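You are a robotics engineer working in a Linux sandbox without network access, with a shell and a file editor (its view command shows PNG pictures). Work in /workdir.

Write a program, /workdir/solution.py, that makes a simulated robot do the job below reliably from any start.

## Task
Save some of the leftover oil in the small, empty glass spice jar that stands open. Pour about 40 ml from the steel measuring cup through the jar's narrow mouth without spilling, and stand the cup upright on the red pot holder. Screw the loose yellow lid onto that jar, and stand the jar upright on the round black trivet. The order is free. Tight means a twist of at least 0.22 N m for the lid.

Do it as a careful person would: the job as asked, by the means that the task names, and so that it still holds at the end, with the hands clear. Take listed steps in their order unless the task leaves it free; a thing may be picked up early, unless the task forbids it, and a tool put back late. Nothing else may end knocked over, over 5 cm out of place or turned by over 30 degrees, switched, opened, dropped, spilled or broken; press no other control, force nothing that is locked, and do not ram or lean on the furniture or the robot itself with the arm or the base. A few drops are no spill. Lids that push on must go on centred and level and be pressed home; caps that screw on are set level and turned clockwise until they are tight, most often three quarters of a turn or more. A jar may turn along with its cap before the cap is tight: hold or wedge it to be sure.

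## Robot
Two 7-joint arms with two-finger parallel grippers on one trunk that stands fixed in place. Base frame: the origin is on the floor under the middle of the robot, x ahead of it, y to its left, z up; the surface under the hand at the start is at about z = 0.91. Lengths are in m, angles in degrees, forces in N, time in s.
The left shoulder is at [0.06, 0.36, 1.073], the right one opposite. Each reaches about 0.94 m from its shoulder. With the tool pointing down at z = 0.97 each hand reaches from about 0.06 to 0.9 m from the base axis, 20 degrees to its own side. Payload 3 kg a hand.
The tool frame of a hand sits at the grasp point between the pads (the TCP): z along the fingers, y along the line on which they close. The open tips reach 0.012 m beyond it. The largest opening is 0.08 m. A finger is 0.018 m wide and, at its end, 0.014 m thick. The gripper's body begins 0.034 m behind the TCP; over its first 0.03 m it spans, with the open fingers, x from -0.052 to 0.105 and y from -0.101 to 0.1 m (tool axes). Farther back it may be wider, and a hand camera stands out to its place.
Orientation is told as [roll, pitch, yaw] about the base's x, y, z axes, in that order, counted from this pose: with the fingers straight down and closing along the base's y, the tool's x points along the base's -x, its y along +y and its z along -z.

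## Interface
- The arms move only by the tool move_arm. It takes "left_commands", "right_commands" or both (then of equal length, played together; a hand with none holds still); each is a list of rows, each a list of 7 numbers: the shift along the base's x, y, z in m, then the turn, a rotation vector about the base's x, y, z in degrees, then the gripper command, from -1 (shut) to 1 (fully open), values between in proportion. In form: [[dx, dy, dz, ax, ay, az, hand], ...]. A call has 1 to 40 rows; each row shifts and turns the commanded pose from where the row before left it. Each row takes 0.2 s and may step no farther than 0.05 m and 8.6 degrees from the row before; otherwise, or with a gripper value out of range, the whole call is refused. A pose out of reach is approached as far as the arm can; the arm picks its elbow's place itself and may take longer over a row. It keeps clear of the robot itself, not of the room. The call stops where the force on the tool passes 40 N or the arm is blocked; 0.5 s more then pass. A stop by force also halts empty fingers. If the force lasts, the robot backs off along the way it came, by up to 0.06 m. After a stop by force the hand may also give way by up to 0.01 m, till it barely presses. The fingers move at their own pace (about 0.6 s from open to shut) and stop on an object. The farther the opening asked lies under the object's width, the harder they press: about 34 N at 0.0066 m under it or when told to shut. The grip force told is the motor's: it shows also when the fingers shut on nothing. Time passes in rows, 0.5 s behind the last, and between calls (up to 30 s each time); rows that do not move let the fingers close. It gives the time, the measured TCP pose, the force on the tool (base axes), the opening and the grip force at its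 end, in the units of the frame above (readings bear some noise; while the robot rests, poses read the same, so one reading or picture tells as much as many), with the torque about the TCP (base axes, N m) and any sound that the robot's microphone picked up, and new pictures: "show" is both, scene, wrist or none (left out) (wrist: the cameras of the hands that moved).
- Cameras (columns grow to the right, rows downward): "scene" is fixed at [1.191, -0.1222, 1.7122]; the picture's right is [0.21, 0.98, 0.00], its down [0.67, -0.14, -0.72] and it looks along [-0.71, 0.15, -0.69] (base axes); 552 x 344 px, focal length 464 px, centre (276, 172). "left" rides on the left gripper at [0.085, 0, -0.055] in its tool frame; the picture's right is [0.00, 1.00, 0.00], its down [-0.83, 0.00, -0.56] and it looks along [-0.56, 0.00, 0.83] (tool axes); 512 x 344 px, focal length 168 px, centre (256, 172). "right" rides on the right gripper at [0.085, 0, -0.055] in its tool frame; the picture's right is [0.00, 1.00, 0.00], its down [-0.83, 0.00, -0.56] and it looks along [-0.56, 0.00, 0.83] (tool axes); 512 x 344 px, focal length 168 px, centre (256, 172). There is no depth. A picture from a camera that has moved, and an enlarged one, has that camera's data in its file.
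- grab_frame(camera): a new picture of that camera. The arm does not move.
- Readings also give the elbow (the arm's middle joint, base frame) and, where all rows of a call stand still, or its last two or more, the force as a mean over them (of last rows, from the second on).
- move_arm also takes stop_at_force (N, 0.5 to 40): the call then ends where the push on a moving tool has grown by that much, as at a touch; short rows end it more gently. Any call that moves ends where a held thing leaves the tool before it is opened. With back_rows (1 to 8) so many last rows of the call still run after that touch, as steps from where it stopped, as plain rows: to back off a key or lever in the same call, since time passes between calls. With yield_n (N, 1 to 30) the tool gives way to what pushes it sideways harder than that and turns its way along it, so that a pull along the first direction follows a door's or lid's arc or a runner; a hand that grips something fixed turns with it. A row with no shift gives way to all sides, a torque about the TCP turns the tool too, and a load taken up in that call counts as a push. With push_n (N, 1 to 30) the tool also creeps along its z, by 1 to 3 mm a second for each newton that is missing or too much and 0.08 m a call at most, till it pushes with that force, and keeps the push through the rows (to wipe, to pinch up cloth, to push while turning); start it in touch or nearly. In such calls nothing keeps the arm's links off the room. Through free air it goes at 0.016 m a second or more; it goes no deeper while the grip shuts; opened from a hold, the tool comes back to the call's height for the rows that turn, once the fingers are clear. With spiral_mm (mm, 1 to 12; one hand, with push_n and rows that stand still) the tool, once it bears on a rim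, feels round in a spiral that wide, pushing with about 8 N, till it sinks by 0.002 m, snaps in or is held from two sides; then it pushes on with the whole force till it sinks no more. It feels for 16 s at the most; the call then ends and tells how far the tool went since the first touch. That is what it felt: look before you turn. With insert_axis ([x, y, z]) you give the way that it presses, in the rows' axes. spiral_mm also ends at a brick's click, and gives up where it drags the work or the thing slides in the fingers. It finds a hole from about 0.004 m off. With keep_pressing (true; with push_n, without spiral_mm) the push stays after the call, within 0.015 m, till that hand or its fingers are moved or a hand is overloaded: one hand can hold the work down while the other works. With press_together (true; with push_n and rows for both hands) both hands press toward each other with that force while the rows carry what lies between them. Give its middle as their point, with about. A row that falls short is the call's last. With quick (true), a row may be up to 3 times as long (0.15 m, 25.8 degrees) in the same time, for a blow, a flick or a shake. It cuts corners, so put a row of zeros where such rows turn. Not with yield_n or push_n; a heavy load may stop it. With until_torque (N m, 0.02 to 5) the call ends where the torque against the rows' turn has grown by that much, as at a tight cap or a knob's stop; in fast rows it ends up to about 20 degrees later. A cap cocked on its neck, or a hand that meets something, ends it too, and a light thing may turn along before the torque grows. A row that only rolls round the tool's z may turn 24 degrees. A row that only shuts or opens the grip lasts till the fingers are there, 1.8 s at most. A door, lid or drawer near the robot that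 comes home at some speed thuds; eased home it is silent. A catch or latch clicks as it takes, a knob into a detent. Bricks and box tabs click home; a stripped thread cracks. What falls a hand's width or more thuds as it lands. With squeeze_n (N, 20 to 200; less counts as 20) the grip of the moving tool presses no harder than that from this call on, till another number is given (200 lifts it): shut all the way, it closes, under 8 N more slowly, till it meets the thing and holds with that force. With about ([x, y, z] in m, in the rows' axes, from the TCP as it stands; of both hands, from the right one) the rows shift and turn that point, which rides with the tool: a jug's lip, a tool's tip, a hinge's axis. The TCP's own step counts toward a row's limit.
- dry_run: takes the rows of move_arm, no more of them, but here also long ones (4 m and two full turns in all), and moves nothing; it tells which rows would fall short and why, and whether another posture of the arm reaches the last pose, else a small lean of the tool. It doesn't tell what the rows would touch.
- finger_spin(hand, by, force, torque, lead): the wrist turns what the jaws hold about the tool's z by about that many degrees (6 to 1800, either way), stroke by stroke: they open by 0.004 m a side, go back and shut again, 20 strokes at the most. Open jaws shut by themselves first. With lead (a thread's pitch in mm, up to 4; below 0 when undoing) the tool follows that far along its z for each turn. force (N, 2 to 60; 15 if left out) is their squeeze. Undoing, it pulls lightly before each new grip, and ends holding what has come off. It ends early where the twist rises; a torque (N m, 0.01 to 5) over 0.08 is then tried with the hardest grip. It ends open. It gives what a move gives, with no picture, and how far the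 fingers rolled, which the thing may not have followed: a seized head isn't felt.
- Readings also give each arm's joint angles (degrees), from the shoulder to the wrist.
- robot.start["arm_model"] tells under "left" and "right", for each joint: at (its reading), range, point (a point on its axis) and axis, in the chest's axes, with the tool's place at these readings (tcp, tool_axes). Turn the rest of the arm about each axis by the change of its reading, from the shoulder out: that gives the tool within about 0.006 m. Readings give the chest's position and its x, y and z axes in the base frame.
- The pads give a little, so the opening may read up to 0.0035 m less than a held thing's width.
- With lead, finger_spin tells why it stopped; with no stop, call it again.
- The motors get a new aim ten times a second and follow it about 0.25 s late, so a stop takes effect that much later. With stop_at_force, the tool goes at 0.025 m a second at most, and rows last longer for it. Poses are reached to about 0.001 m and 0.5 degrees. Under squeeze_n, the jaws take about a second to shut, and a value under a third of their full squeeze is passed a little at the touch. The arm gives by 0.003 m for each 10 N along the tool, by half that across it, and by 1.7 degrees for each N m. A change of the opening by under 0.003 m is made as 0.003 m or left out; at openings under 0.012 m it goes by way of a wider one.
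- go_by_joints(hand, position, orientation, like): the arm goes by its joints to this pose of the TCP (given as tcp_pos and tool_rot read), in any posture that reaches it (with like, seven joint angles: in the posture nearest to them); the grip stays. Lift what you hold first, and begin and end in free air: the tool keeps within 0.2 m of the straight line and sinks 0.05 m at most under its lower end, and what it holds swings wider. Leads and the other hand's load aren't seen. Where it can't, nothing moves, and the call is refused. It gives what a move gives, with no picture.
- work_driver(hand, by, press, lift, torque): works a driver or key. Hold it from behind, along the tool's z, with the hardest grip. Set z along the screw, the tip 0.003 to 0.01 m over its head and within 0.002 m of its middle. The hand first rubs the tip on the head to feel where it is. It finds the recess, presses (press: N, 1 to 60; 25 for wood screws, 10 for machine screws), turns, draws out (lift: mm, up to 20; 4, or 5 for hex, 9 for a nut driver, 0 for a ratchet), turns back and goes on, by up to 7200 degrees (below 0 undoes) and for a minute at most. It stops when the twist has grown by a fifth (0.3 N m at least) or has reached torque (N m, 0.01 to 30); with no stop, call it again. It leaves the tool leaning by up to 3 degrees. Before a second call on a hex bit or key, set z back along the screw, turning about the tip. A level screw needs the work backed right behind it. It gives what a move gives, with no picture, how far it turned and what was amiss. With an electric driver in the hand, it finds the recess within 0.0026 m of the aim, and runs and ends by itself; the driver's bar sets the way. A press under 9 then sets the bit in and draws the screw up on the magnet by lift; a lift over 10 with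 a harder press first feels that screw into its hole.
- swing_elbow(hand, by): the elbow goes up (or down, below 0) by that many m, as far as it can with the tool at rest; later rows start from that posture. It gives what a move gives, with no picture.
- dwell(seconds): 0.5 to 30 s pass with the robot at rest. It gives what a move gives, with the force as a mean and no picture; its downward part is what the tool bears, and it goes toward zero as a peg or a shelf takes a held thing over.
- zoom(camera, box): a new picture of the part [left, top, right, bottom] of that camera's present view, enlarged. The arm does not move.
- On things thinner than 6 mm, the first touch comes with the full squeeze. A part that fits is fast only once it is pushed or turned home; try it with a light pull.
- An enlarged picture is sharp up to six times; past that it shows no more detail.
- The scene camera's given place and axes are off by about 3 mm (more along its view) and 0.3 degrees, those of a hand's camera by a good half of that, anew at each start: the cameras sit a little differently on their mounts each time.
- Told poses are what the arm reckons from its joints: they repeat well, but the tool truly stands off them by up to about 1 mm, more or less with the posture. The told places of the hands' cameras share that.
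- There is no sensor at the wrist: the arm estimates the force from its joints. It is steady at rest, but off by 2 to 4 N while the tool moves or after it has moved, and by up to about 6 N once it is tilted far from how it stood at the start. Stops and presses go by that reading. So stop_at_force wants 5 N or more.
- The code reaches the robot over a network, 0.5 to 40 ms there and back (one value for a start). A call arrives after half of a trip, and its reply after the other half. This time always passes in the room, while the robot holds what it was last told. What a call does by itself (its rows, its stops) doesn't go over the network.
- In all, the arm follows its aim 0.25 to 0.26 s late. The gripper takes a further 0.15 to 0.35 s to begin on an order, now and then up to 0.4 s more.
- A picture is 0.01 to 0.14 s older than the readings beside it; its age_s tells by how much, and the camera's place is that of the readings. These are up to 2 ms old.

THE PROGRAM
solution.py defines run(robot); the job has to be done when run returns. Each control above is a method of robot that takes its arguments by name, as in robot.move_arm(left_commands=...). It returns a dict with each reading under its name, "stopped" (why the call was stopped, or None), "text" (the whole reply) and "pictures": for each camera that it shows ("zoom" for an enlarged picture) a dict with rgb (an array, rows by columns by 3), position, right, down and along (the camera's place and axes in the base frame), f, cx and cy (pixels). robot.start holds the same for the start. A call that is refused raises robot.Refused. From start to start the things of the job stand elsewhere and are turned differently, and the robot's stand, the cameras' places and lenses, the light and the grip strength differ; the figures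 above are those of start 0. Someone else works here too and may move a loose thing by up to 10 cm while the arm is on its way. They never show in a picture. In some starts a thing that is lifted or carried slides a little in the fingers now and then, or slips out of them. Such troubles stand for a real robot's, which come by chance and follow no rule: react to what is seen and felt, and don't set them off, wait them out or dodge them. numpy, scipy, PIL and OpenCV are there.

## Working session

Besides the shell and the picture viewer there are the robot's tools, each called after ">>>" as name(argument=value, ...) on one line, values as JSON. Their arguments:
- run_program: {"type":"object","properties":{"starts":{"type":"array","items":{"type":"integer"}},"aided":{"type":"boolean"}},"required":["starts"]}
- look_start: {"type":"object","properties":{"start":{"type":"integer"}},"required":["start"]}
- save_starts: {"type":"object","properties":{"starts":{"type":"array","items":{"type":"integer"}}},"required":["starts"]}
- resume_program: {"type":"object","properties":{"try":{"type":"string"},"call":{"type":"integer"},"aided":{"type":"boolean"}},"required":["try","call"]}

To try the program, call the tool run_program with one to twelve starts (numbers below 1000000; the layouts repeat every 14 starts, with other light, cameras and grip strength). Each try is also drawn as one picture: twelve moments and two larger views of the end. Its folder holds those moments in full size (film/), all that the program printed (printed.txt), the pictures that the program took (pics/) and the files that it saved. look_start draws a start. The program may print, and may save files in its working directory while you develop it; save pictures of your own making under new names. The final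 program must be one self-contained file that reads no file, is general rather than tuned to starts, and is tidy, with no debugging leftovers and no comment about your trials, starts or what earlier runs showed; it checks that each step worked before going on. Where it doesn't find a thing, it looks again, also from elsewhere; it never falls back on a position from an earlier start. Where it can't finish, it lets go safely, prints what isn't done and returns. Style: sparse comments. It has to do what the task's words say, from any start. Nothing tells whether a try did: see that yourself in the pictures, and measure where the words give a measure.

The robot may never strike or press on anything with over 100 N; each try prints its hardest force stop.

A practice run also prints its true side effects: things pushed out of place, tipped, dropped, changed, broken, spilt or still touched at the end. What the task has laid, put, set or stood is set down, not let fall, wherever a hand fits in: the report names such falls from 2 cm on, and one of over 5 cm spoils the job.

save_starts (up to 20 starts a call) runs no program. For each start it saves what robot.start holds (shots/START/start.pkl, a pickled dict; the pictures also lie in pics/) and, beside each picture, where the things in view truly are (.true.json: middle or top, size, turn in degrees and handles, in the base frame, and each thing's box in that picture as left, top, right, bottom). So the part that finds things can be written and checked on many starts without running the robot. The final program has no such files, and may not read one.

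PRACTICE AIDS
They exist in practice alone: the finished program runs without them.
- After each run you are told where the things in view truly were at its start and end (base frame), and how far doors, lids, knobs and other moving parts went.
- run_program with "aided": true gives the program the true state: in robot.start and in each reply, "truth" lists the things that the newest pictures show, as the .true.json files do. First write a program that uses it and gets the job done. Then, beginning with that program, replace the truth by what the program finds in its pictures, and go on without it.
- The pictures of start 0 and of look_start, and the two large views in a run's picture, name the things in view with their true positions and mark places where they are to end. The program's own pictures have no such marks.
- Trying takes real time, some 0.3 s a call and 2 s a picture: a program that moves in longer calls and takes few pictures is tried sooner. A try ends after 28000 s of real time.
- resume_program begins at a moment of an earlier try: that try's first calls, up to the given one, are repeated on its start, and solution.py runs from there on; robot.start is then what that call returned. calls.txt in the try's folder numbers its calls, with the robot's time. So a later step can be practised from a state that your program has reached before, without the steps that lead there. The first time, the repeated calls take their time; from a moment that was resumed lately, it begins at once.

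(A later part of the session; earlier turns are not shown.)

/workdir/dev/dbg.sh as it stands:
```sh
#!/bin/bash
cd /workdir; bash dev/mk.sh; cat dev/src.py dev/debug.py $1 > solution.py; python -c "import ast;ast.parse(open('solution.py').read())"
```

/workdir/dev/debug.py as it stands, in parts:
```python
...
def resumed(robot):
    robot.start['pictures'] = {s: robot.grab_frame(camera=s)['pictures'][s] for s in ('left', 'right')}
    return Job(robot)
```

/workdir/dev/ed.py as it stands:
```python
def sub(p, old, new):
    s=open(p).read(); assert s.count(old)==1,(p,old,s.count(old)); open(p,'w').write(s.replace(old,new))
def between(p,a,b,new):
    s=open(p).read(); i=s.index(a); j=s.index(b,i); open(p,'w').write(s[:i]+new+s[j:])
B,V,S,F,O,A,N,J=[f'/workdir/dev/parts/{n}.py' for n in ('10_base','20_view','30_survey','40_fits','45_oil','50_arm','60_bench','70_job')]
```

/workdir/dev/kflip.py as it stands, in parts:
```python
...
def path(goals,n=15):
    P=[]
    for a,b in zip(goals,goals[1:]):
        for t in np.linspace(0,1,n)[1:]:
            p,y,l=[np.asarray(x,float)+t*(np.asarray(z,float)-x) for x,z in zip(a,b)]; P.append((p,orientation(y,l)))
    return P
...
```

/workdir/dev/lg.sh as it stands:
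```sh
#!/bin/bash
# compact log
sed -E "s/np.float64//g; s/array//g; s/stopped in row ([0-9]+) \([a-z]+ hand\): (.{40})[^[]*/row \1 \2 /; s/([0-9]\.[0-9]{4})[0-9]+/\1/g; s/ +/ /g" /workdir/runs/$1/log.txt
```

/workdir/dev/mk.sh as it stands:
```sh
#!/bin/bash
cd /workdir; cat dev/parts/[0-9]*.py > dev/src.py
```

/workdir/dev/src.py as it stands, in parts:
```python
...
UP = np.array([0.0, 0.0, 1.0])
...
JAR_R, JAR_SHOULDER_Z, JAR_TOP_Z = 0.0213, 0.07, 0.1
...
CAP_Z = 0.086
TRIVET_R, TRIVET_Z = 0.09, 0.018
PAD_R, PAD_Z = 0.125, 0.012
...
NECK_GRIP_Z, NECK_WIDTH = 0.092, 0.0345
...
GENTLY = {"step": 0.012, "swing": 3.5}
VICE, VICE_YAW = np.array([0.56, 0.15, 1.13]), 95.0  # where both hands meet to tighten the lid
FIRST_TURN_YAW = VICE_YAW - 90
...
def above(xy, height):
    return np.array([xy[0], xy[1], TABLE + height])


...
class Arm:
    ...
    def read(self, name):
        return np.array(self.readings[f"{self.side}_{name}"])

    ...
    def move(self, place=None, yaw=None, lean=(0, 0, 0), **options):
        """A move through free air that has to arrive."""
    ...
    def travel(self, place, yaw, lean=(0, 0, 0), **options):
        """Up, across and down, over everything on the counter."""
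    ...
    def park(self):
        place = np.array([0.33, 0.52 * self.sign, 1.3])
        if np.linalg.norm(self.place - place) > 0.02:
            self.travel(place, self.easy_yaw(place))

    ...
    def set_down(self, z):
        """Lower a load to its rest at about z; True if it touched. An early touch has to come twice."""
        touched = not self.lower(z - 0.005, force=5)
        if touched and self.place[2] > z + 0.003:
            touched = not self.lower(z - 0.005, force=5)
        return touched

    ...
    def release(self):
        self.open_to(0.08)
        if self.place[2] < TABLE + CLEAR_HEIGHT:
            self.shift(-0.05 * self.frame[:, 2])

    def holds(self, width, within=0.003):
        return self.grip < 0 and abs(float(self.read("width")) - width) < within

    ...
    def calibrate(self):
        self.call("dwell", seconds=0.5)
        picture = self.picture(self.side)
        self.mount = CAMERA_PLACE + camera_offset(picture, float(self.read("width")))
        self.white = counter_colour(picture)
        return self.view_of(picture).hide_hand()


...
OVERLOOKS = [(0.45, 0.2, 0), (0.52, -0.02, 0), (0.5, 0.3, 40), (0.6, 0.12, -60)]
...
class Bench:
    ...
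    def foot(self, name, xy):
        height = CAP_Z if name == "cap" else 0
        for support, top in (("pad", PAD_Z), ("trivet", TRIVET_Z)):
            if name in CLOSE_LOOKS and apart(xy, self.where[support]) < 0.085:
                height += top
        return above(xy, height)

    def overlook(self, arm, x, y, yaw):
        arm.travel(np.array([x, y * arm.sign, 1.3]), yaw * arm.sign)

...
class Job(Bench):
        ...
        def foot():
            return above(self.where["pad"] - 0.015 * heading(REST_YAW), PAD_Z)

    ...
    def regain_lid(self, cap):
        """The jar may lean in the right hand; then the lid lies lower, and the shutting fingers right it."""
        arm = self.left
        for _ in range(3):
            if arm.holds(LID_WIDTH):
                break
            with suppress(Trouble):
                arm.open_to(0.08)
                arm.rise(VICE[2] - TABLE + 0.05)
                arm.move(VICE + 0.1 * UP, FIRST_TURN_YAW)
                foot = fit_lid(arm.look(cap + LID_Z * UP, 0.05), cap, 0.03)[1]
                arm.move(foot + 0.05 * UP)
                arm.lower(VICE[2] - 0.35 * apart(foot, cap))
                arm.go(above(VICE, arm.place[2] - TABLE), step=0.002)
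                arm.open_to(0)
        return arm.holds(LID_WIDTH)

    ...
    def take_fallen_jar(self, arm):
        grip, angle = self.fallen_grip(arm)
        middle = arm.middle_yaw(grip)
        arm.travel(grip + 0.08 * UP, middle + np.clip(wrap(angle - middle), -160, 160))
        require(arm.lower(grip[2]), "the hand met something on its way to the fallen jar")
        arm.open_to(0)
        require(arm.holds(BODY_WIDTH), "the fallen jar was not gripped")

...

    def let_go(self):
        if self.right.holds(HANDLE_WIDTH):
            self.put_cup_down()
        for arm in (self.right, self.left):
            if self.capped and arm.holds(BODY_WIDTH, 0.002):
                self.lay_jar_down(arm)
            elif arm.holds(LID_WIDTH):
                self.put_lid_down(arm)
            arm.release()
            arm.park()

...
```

View /workdir/runs/053_start260007/film.png

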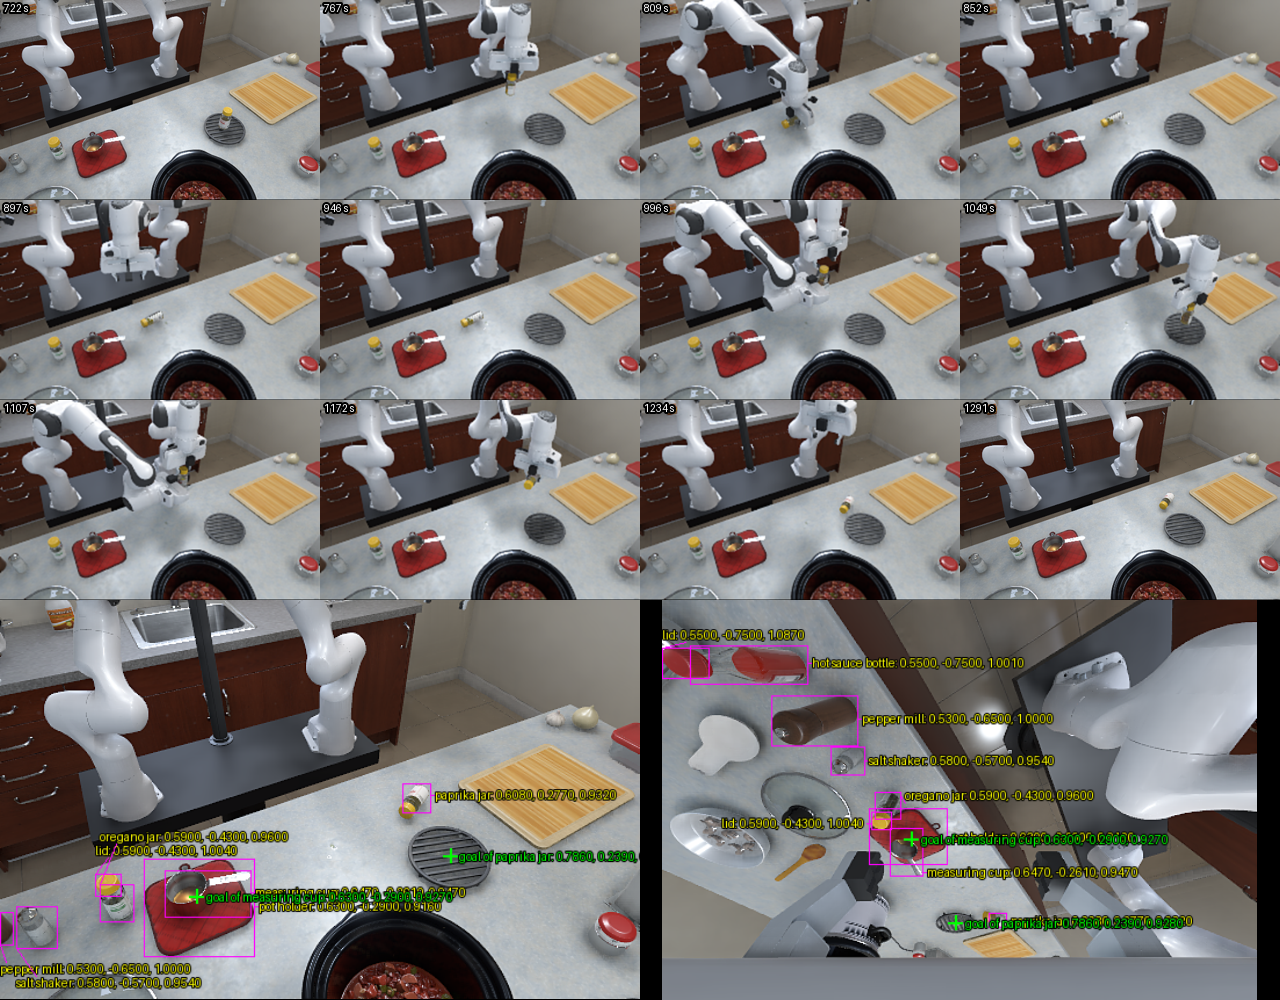

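```bash
cd /workdir; python - <<'EOF'
import sys; sys.path.insert(0,'dev')
from ed import *
sub(J,'''                arm.move(VICE + 0.1 * UP, FIRST_TURN_YAW)
''','''                arm.travel(VICE + 0.1 * UP, FIRST_TURN_YAW)
''')
EOF
cat > dev/p_fall2.py <<'EOF'


def run(robot):
    job = resumed(robot); L, R = job.left, job.right
    for arm in (L, R): job.overlook(arm, *OVERLOOKS[0])
    L.calibrate(); R.calibrate()
    job.where.update(jar=above([.629, .002], 0), cup=above([.63, -.3], PAD_Z), pad=above([.63, -.29], 0), trivet=above([.786, .239], 0), lid=above([.57, .12], 0), cap=above([.62, .25], CAP_Z))
    job.capped = True; job.in_jar = 40
    def twice(step):
        for _ in range(2):
            try: step(); return True
            except Trouble as t: print('trouble', t); job.let_go()
    job.take_fallen_jar
    job.where['fallen cap'] = above([.62, .25], 0)
    job.take_fallen_jar(L)
    spot = above([0.76, 0.24], TRIVET_Z)
    L.travel(spot + 0.06 * UP, 20, **GENTLY); L.set_down(spot[2] + JAR_R); L.release(); L.park()
    job.where.pop('fallen cap'); job.where['cap'] = above(spot, CAP_Z)
    print('from trivet', twice(job.right_fallen_jar), twice(job.cap_jar), twice(job.stand_jar)); job.let_go()
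EOF
bash dev/dbg.sh dev/p_fall2.py; tail -1 runs/053_start260007/calls.txt
```

```text
809 1291.0 s move_arm
```

>>> resume_program(try="053_start260007", call=809)

```text
start 260007: the program ran to its end; ended at 1629 s after 204 calls; force stops 1, the hardest at 40 N; side effects: none; picture: runs/054_start260007/film.png
truly, at the start (base frame, m): measuring cup middle [0.485, -0.022, 0.936], turned -90.0 degrees; paprika jar middle [0.629, 0.002, 0.96], turned 162.0 degrees; pot holder middle [0.63, -0.29, 0.916], turned 90.0 degrees; trivet top [0.786, 0.239, 0.928], turned -107.0 degrees; lid middle [0.59, -0.43, 1.004], turned 90.0 degrees; oregano jar middle [0.59, -0.43, 0.96], turned 90.0 degrees; lid middle [0.57, 0.12, 0.919], turned 90.0 degrees; salt shaker middle [0.58, -0.57, 0.954], turned 90.0 degrees
truly, at the end (base frame, m): measuring cup middle [0.647, -0.261, 0.947], turned 75.0 degrees; paprika jar middle [0.781, 0.235, 0.978], turned -168.0 degrees; pot holder middle [0.63, -0.29, 0.916], turned 90.0 degrees; trivet top [0.786, 0.239, 0.928], turned -107.0 degrees; pepper mill middle [0.53, -0.65, 1.0], turned 90.0 degrees; lid middle [0.59, -0.43, 1.004], turned 90.0 degrees; salt shaker middle [0.58, -0.57, 0.954], turned 90.0 degrees; oregano jar middle [0.59, -0.43, 0.96], turned 90.0 degrees
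truly, parts that move: kitchen timer's dial turns from 0 (shut) to 355 (open) degrees: 0 at the start, 0 to 0 on the way, 0 at the end
The lid is turned on with about 0.83 N m.
from trivet True True True
```

```bash
cd /workdir; bash dev/lg.sh 054_start260007 | grep -v -E "candidates|inspect|guesses|(>>|<<) f" | cut -c1-210 | sed -n '8,60p'
```

```text
 fit_fallen_cap [0.04] -> (0.0816, ([0.6791, 0.2181, 0.91 ]), 280)
 fit_fallen_cap [0.04] -> (0.0857, ([0.6781, 0.2259, 0.91 ]), 100)
 ~ swing left [ -5 -24 20 108 8 94 14] -> [40 10 0 70 0 98 39] [ 0.52 -0.0202 1.2994] yaw 0 want 0 t=1343
 fit_fallen_cap [0.04] -> (0.7811, ([0.6242, 0.018 , 0.91 ]), 295)
[009] t=1356 look left fallen_grip at [0.5443 0.0317 1.0802] yaw -191 q [ 27 6 6 109 -1 64 -156] elb [0.16 0.3 1.38] {}
 fit_fallen_cap [] -> (0.7925, ([0.6242, 0.018 , 0.91 ]), 295)
 . left lower [0.9313] {} at [0.5954 0.0787 0.9314] yaw -65.3 w 0.0800 g 0.0 F [-1.1 0.3 -0.5] Tz 0.18 0.1 t=1366
 . left open_to [0.0] {} at [0.5956 0.079 0.9312] yaw -65.3 w 0.0426 g 29.2 F [-0.4 0.7 -1. ] Tz 0.11 0.1 t=1368
 !! left move_arm row 9 the force on the tool changed by as much [] [0.7603 0.2402 0.9493] 0.0426
 . left lower [0.9443] {'force': 5} at [0.7603 0.2402 0.9493] yaw 19.9 w 0.0426 g 28.9 F [-0.6 -0.6 1.5] Tz 0.18 0.05 t=1381
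 . left open_to [0.08] {} at [0.7603 0.2403 0.9494] yaw 20.2 w 0.0800 g 0.0 F [-1.5 -0.2 1.1] Tz 0.15 0.05 t=1383
 ~ swing left [ 23 31 -19 74 10 75 24] -> [-30 -40 0 121 0 98 -10] [0.3299 0.5199 1.2997] yaw 20 want 20 t=1390
>> right_fallen_jar []
 ~ swing left [-30 -40 0 121 0 98 -10] -> [ 7 14 6 79 -1 86 -156] [0.6772 0.2245 1.2097] yaw -170 want -170 t=1395
 fit_fallen_cap [0.04] -> (0.3677, ([0.7934, 0.2167, 0.91 ]), 15)
 fit_fallen_cap [0.04] -> (0.4646, ([0.8209, 0.2533, 0.928 ]), 20)
 fit_fallen_cap [0.04] -> (0.4510, ([0.7731, 0.2385, 0.928 ]), 195)
 fit_fallen_cap [0.04] -> (0.4360, ([0.7747, 0.2391, 0.928 ]), 195)
 ~ swing left [ 6 16 6 93 -1 70 -156] -> [ 19 -22 1 108 0 93 21] [0.4501 0.2003 1.3003] yaw -0 want 0 t=1420
 ~ swing left [ 19 -22 2 107 0 94 21] -> [41 11 -2 70 0 98 39] [ 0.52 -0.0202 1.3002] yaw 0 want 0 t=1423
 ~ swing left [41 11 -2 70 0 98 39] -> [ 4 28 6 57 -3 93 -156] [0.742 0.2562 1.2096] yaw -166 want -166 t=1431
 fit_fallen_cap [0.04] -> (0.7019, ([0.829 , 0.2557, 0.928 ]), 20)
 fit_fallen_cap [0.04] -> (0.7812, ([0.8292, 0.2561, 0.928 ]), 20)
[019] t=1440 look left fallen_grip at [0.7394 0.2394 1.0981] yaw -168 q [ 6 25 4 79 -2 75 -156] elb [0.27 0.33 1.32] {}
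 fit_fallen_cap [] -> (0.8176, ([0.829 , 0.2561, 0.928 ]), 20)
>> take_fallen_jar []
 fit_fallen_cap [0.04] -> (0.7770, ([0.8293, 0.2557, 0.928 ]), 20)
[021] t=1446 look left fallen_grip at [0.7395 0.2389 1.098 ] yaw -168 q [ 6 25 4 79 -2 74 -156] elb [0.27 0.33 1.32] {}
 fit_fallen_cap [] -> (0.8180, ([0.829 , 0.2557, 0.928 ]), 20)
 . left lower [0.9493] {} at [0.7665 0.2326 0.9487] yaw 20.0 w 0.0800 g 0.0 F [-1.1 1.9 0.2] Tz 0.31 -0.06 t=1457
 . left open_to [0.0] {} at [0.7666 0.2326 0.9485] yaw 20.0 w 0.0422 g 27.9 F [-1.3 1.9 0.3] Tz 0.31 -0.06 t=1459
>> lay_jar_down []
 . right open_to [0.08] {} at [ 0.3301 -0.52 1.3001] yaw -0.3 w 0.0797 g 0.1 F [ 3.1 -1.1 0.4] Tz 0.31 -0.07 t=1460
 !! left move_arm row 9 the force on the tool changed by as much [] [0.5 0.1597 0.9304] 0.0422
 . left lower [0.9263] {'force': 5} at [0.5 0.1597 0.9304] yaw 20.1 w 0.0422 g 28.4 F [-2.4 -1.8 -0.8] Tz 0.18 -0.08 t=1473
 . left open_to [0.08] {} at [0.4999 0.1599 0.9303] yaw 20.1 w 0.0800 g 0.0 F [-3.3 -1.7 -0.3] Tz 0.14 -0.07 t=1475
>> take_fallen_jar []
 ~ swing left [ 38 -11 -12 130 -2 61 46] -> [-30 -40 0 121 0 98 -10] [0.3295 0.5202 1.3004] yaw 20 want 20 t=1482
 ~ swing right [-31 -40 0 121 0 98 -30] -> [ 47 20 3 70 -1 89 -156] [0.487 0.1443 1.2098] yaw 207 want 207 t=1486
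 fit_fallen_cap [0.04] -> (0.8853, ([0.5559, 0.1947, 0.91 ]), 20)
[023] t=1492 look right fallen_grip at [0.4877 0.1442 1.0806] yaw 207 q [ 45 19 4 90 -1 70 -156] elb [ 0.18 -0.22 1.34] {}
 fit_fallen_cap [] -> (0.8952, ([0.5559, 0.1946, 0.91 ]), 20)
 . right lower [0.9313] {} at [0.4923 0.1718 0.9319] yaw 20.0 w 0.0797 g 0.1 F [ 0.5 -0.8 0.9] Tz 0.15 0.01 t=1503
 . right open_to [0.0] {} at [0.4921 0.1719 0.9314] yaw 20.0 w 0.0416 g 29.3 F [ 0.6 -0.8 0.8] Tz 0.15 0.01 t=1505
>> regain_lid []
 . left open_to [0.08] {} at [0.3307 0.5194 1.2996] yaw 20.1 w 0.0800 g 0.0 F [-2. 1. 0.9] Tz 0.15 0.0 t=1518
 ~ swing left [-30 -40 0 121 0 98 -10] -> [19 -3 3 98 0 84 27] [0.5602 0.1503 1.2298] yaw 5 want 5 t=1521
[024] t=1523 look left regain_lid at [0.5599 0.1493 1.2305] yaw 5 q [19 -3 3 99 0 83 27] elb [0.12 0.34 1.39] {}
 fit_lid [0.03] -> (0.8621, ([0.5569, 0.1559, 1.1155]))
 . left lower [1.1277] {} at [0.5567 0.1563 1.1271] yaw 4.9 w 0.0800 g 0.0 F [ 0.1 -0.6 1. ] Tz 0.22 -0.03 t=1526
 . left open_to [0.0] {} at [0.5601 0.1507 1.1279] yaw 5.1 w 0.0381 g 28.6 F [1. 3.2 2.2] Tz 0.14 -0.05 t=1530
<< regain_lid True
>> regain_lid []
```

```bash
cd /workdir; bash dev/lg.sh 054_start260007 | grep -v -E "candidates|inspect|guesses|(>>|<<) f" | cut -c1-230 | sed -n '61,110p' | grep -v "fit_lid"; grep -n -i "40" runs/054_start260007/log.txt | grep '!!' | cut -c1-300
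```

```text
<< regain_lid True
 . right open_to [0.08] {} at [0.5592 0.1513 1.058 ] yaw 95.0 w 0.0800 g 0.1 F [ 0.7 -1.8 0.9] Tz 0.17 -0.05 t=1532
>> put_lid_down []
 !! left move_arm row 5 the force on the tool changed by as much [] [0.5003 0.1605 1.0085] 0.0381
 . left lower [1.0055] {'force': 5} at [0.5003 0.1605 1.0085] yaw 5.6 w 0.0381 g 29.2 F [-1. 1.2 0.4] Tz 0.21 -0.05 t=1543
 . left open_to [0.08] {} at [0.4996 0.1609 1.0084] yaw 5.6 w 0.0800 g 0.2 F [-0.9 0.6 1. ] Tz 0.23 -0.05 t=1545
 ~ swing right [ 44 0 -23 98 0 80 -73] -> [ -28 -40 -1 121 0 98 -124] [ 0.3297 -0.52 1.2996] yaw 95 want 95 t=1551
>> take_lid ['cap']
[026] t=1557 look left take_lid at [0.4958 0.1626 1.1107] yaw 6 q [ 18 -13 5 127 1 66 29] elb [0.06 0.35 1.4 ] {}
 . left lower [1.0455] {} at [0.4955 0.1624 1.0457] yaw 5.5 w 0.0800 g 0.0 F [0.5 1.8 0.7] Tz 0.2 -0.04 t=1561
[027] t=1562 look left take_lid at [0.4956 0.1624 1.0457] yaw 6 q [ 18 -10 5 134 1 56 29] elb [0.08 0.34 1.4 ] {}
 . left lower [1.0105] {} at [0.4956 0.1627 1.011 ] yaw 5.5 w 0.0800 g 0.0 F [1. 1.4 0.1] Tz 0.22 -0.03 t=1565
 . left open_to [0.0] {} at [0.4955 0.1627 1.0108] yaw 5.5 w 0.0381 g 28.9 F [ 0. 2.1 -0.9] Tz 0.18 -0.02 t=1566
>> tighten []
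>> see_held_lid []
[028] t=1571 look left see_held_lid at [0.5598 0.15 1.1287] yaw 5 q [ 17 -3 5 113 0 69 27] elb [0.12 0.33 1.39] {}
<< see_held_lid [-0.0002 0.0001 0.0151]
 ~ swing right [ -27 -40 -1 121 -1 98 -124] -> [ 16 0 5 97 0 82 -73] [ 0.5855 -0.1493 1.2102] yaw 95 want 95 t=1574
 . right open_to [0.0] {} at [0.5603 0.1502 1.0556] yaw 94.6 w 0.0416 g 28.3 F [ 2. -1.4 0.4] Tz 0.03 -0.11 t=1584
>> turn_until_tight [(0.0849)]
 . left roll [-4.0, 2.0] {} at [0.5599 0.1497 1.1292] yaw 1.9 w 0.0381 g 29.4 F [-2.1 1. -2.2] Tz 0.63 -0.86 t=1586
 . left roll [-4.0, 2.0] {} at [0.5592 0.1496 1.129 ] yaw -2.0 w 0.0381 g 29.1 F [-4. 0.3 -2.1] Tz 0.92 -0.9 t=1586
<< turn_until_tight True
>> regain_lid []
<< regain_lid True
 . right open_to [0.08] {} at [0.5611 0.1512 1.0556] yaw 91.9 w 0.0800 g 0.0 F [ 1.1 -1.4 -0.2] Tz 0.11 0.11 t=1590
>> stand_jar []
 ~ swing right [ 19 0 2 99 0 79 -72] -> [ -27 -40 -1 121 -1 98 -124] [ 0.3295 -0.5198 1.2996] yaw 95 want 95 t=1598
[030] t=1606 look left stand_jar at [0.7803 0.2388 1.0581] yaw -3 q [ 9 35 0 69 0 75 6] elb [0.31 0.32 1.28] {}
>> see_held_lid []
[031] t=1608 look left see_held_lid at [0.7803 0.2388 1.0582] yaw -3 q [ 9 35 0 69 0 75 6] elb [0.31 0.32 1.28] {}
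<< see_held_lid [-0.0005 -0. 0.0153]
 !! left move_arm row 7 the force on the tool changed by as much [] [0.7807 0.2389 1.0291] 0.0381
 . left lower [1.0243] {'force': 5} at [0.7807 0.2389 1.0291] yaw -3.4 w 0.0381 g 28.9 F [-3. 2.2 -0.2] Tz 0.25 -0.02 t=1610
 . left open_to [0.08] {} at [0.7807 0.2389 1.0291] yaw -3.4 w 0.0800 g 0.0 F [-2.9 1.9 -0.6] Tz 0.23 -0.03 t=1613
>> let_go []
 . right open_to [0.08] {} at [ 0.3308 -0.5202 1.3008] yaw 94.9 w 0.0800 g 0.1 F [ 0.5 -2.4 0.2] Tz 0.02 -0.07 t=1624
 . left open_to [0.08] {} at [0.6973 0.2244 1.1848] yaw -169.3 w 0.0800 g 0.2 F [-1. -0.3 0. ] Tz 0.02 -0.06 t=1625
 ~ swing left [ -4 18 20 78 -6 84 -153] -> [ -27 -40 -1 121 -1 98 -158] [0.3308 0.52 1.2997] yaw -129 want -129 t=1629
30:   !! left move_arm stopped in row 9 (left hand): the force on the tool changed by as much as was asked; the commanded pose now lies on the row's line, as far along as the tool got [] [0.7603 0.2402 0.9493] 0.0426
```

```bash
cd /workdir; grep '!!' runs/054_start260007/log.txt | cut -c1-140; bash dev/mk.sh; awk 'length>120' dev/src.py; python - <<'EOF'
import ast,re
s=open('/workdir/dev/src.py').read(); t=ast.parse(s)
names=set()
for n in ast.walk(t):
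    if isinstance(n,(ast.FunctionDef,ast.ClassDef)): names.add(n.name)
for n in t.body:
    if isinstance(n,ast.Assign):
        for x in ast.walk(n):
            if isinstance(x,ast.Name) and isinstance(x.ctx,ast.Store): names.add(x.id)
print([n for n in names if len(re.findall(r'\b'+n+r'\b',s))<2], len(s.split('\n')))
EOF
sed -n '/def right_hand_beside/,/# ---- trouble/p' dev/src.py
```

```text
   !! left move_arm stopped in row 9 (left hand): the force on the tool changed by as much as was asked; the commanded pose now lies on the 
   !! left move_arm stopped in row 9 (left hand): the force on the tool changed by as much as was asked; the commanded pose now lies on the 
   !! left move_arm stopped in row 5 (left hand): the force on the tool changed by as much as was asked; the commanded pose now lies on the 
   !! left move_arm stopped in row 7 (left hand): the force on the tool changed by as much as was asked; the commanded pose now lies on the 
[] 1348
    def right_hand_beside(self, cap):
        """Around the upright jar's body. It lets go only while the left hand has the lid."""
        arm, way = self.right, side_way(cap + (BODY_GRIP_Z - CAP_Z) * UP, VICE_YAW, VICE_YAW)
        arm.travel(*way[0])
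        try:
            arm.approach(way)
            yield
        finally:
            if arm.holds(BODY_WIDTH, 0.01) and not self.regain_lid(cap):
                self.lay_jar_down(arm)
            else:
                arm.withdraw(way)

    def tighten(self):
        left, right = self.left, self.right
        left.travel(VICE, FIRST_TURN_YAW, **GENTLY)
        with self.right_hand_beside(left.place + left.frame @ self.see_held_lid()):
            for _ in range(3):
                slack = self.twist()
                right.open_to(0)
                require(right.holds(BODY_WIDTH), "the jar's body was not gripped")
                if self.turn_until_tight(slack):
                    return
                right.open_to(0.08)
                left.roll(FIRST_TURN_YAW - left.yaw, 8)
            raise Trouble("the lid does not get tight")

    def turn_until_tight(self, slack):
        """The readings are rough, so what the twist has over the one needed is summed."""
        excess, most = 0.0, 0.0
        for _ in range(48):
            self.left.roll(-4, 2)
            require(self.left.holds(LID_WIDTH), "the lid slipped out of the hand")
            twist = self.twist() - slack
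            excess, most = max(0, excess + twist - 1.2 * TWIST), max(most, twist)
            if excess > 0.8:
                print(f"The lid is turned on with about {most:.2f} N m.")
                return True
        return False

    def regain_lid(self, cap):
        """The jar may lean in the right hand; then the lid lies lower, and the shutting fingers right it."""
        arm = self.left
        for _ in range(3):
            if arm.holds(LID_WIDTH):
                break
            with suppress(Trouble):
                arm.open_to(0.08)
                arm.rise(VICE[2] - TABLE + 0.05)
                arm.travel(VICE + 0.1 * UP, FIRST_TURN_YAW)
                foot = fit_lid(arm.look(cap + LID_Z * UP, 0.05), cap, 0.03)[1]
                arm.move(foot + 0.05 * UP)
                arm.lower(VICE[2] - 0.35 * apart(foot, cap))
                arm.go(above(VICE, arm.place[2] - TABLE), step=0.002)
                arm.open_to(0)
        return arm.holds(LID_WIDTH)

    def lay_jar_down(self, arm):
        """Held by its body, the capped jar can only be laid down."""
        spot = self.roomiest_spot()
        self.other(arm).release()
        self.other(arm).park()
        arm.travel(spot + 0.06 * UP, arm.easy_yaw(spot), **GENTLY)
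        arm.set_down(TABLE + JAR_R)
        self.where["fallen cap"] = spot + FALLEN_GRIP * heading(arm.yaw)
        arm.release()

    def fallen_grip(self, arm):
        spot = self.find(arm, "fallen cap")
        _, spot, angle = fit_fallen_cap(arm.look(spot + JAR_R * UP, 0.06), spot)
        return spot - FALLEN_GRIP * heading(angle) + JAR_R * UP, angle

    def take_fallen_jar(self, arm):
        grip, angle = self.fallen_grip(arm)
        middle = arm.middle_yaw(grip)
        arm.travel(grip + 0.08 * UP, middle + np.clip(wrap(angle - middle), -160, 160))
        require(arm.lower(grip[2]), "the hand met something on its way to the fallen jar")
        arm.open_to(0)
        require(arm.holds(BODY_WIDTH), "the fallen jar was not gripped")

    def right_fallen_jar(self):
        """The right hand picks it up and turns it upright; the left one takes it over by the lid."""
        left, right = self.left, self.right
        self.where.setdefault("fallen cap", above(self.where["cap"], 0))
        if right.reach(self.fallen_grip(left)[0]) > 0.73:
            self.take_fallen_jar(left)
            self.lay_jar_down(left)
        self.take_fallen_jar(right)
        cap = VICE - LID_GRIP_Z * UP
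        with self.right_hand_beside(cap):
            require(self.regain_lid(cap), "the fallen jar was not handed over")
        self.where["cap"] = self.roomiest_spot() + CAP_Z * UP
        self.put_lid_down(left)

    def find_cap(self):
        with suppress(Trouble):
            return self.find(self.left, "cap")
        self.right_fallen_jar()
        return self.find(self.left, "cap")

    def cap_jar(self):
        if self.capped:
            self.find_cap()
            self.take_lid("cap")
        else:
            self.find(self.left, "jar")
            self.find(self.left, "lid")
            self.make_room()
            if self.lid_upside_down:
                self.flip_lid()
            self.take_lid("lid")
            self.set_lid_on()
            self.start_thread()
        self.tighten()

    def jar_is_on_trivet(self):
        trivet = self.find(self.left, "trivet")
        return apart(self.find_cap(), trivet) < 0.045

    def stand_jar(self):
        arm = self.left
        if not arm.holds(LID_WIDTH):
            if self.jar_is_on_trivet():
                return
            self.take_lid("cap")
        trivet = self.find(arm, "trivet")
        spot = trivet - np.clip(arm.reach(trivet) - 0.73, 0, 0.035) * heading(arm.outward(trivet))
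        arm.travel(spot + (TRIVET_Z + CAP_Z + LID_GRIP_Z + 0.03) * UP, arm.yaw, **GENTLY)
        score, xy = candidates("trivet", [arm.look().hide_hand()], near=trivet)[0]
        require(score > 0.3 and apart(xy, trivet) < 0.015, "the trivet has moved")
        rest = TABLE + TRIVET_Z + CAP_Z + self.see_held_lid()[2]
        require(arm.set_down(rest), "the trivet is not under the jar")
        self.where["cap"] = above(arm.place, TRIVET_Z + CAP_Z)
        arm.release()
        require(self.jar_is_on_trivet(), "the jar is not on the trivet")

    # ---- trouble
```

```bash
cd /workdir; python - <<'EOF'
import sys; sys.path.insert(0,'dev')
from ed import *
sub(J,'''    def let_go(self):
''','''    def let_go(self):
        if self.capped and self.left.holds(0, 0.03):
            self.where["cap"] = self.foot("cap", self.left.place)
''')
sub(J,'''        if self.capped and self.left.holds(0, 0.03):
''','''        jar_lost = self.capped and self.left.grip < 0 and self.left.read("width") < NECK_WIDTH
        if jar_lost:
''')
EOF
bash dev/mk.sh; cp dev/src.py solution.py; cp dev/src.py dev/bak/final_v4.py; rm -rf dev/bak/parts_v5; cp -r dev/parts dev/bak/parts_v5; sed -n '/# ---- trouble/,$p' solution.py; python -c "import solution"
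```

```text
    # ---- trouble

    def let_go(self):
        jar_lost = self.capped and self.left.grip < 0 and self.left.read("width") < NECK_WIDTH
        if jar_lost:
            self.where["cap"] = self.foot("cap", self.left.place)
        if self.right.holds(HANDLE_WIDTH):
            self.put_cup_down()
        for arm in (self.right, self.left):
            if self.capped and arm.holds(BODY_WIDTH, 0.002):
                self.lay_jar_down(arm)
            elif arm.holds(LID_WIDTH):
                self.put_lid_down(arm)
            arm.release()
            arm.park()

    def attempt(self, step):
        for count in range(8):
            try:
                if count:
                    self.let_go()
                step()
                return True
            except Trouble as trouble:
                print(f"Trouble: {trouble}.")
        return False


def run(robot):
    job = Job(robot)
    steps = [("looking over the counter", job.survey), ("pouring the oil", job.fill_jar),
             ("standing the cup on the pot holder", job.stand_cup), ("screwing the lid on", job.cap_jar),
             ("standing the jar on the trivet", job.stand_jar), ("the last check of the cup", job.stand_cup)]
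    while steps and job.attempt(steps[0][1]):
        del steps[0]
    job.attempt(job.let_go)
    print("Not done: " + ", ".join(name for name, _ in steps) + "." if steps else "Done.")
```

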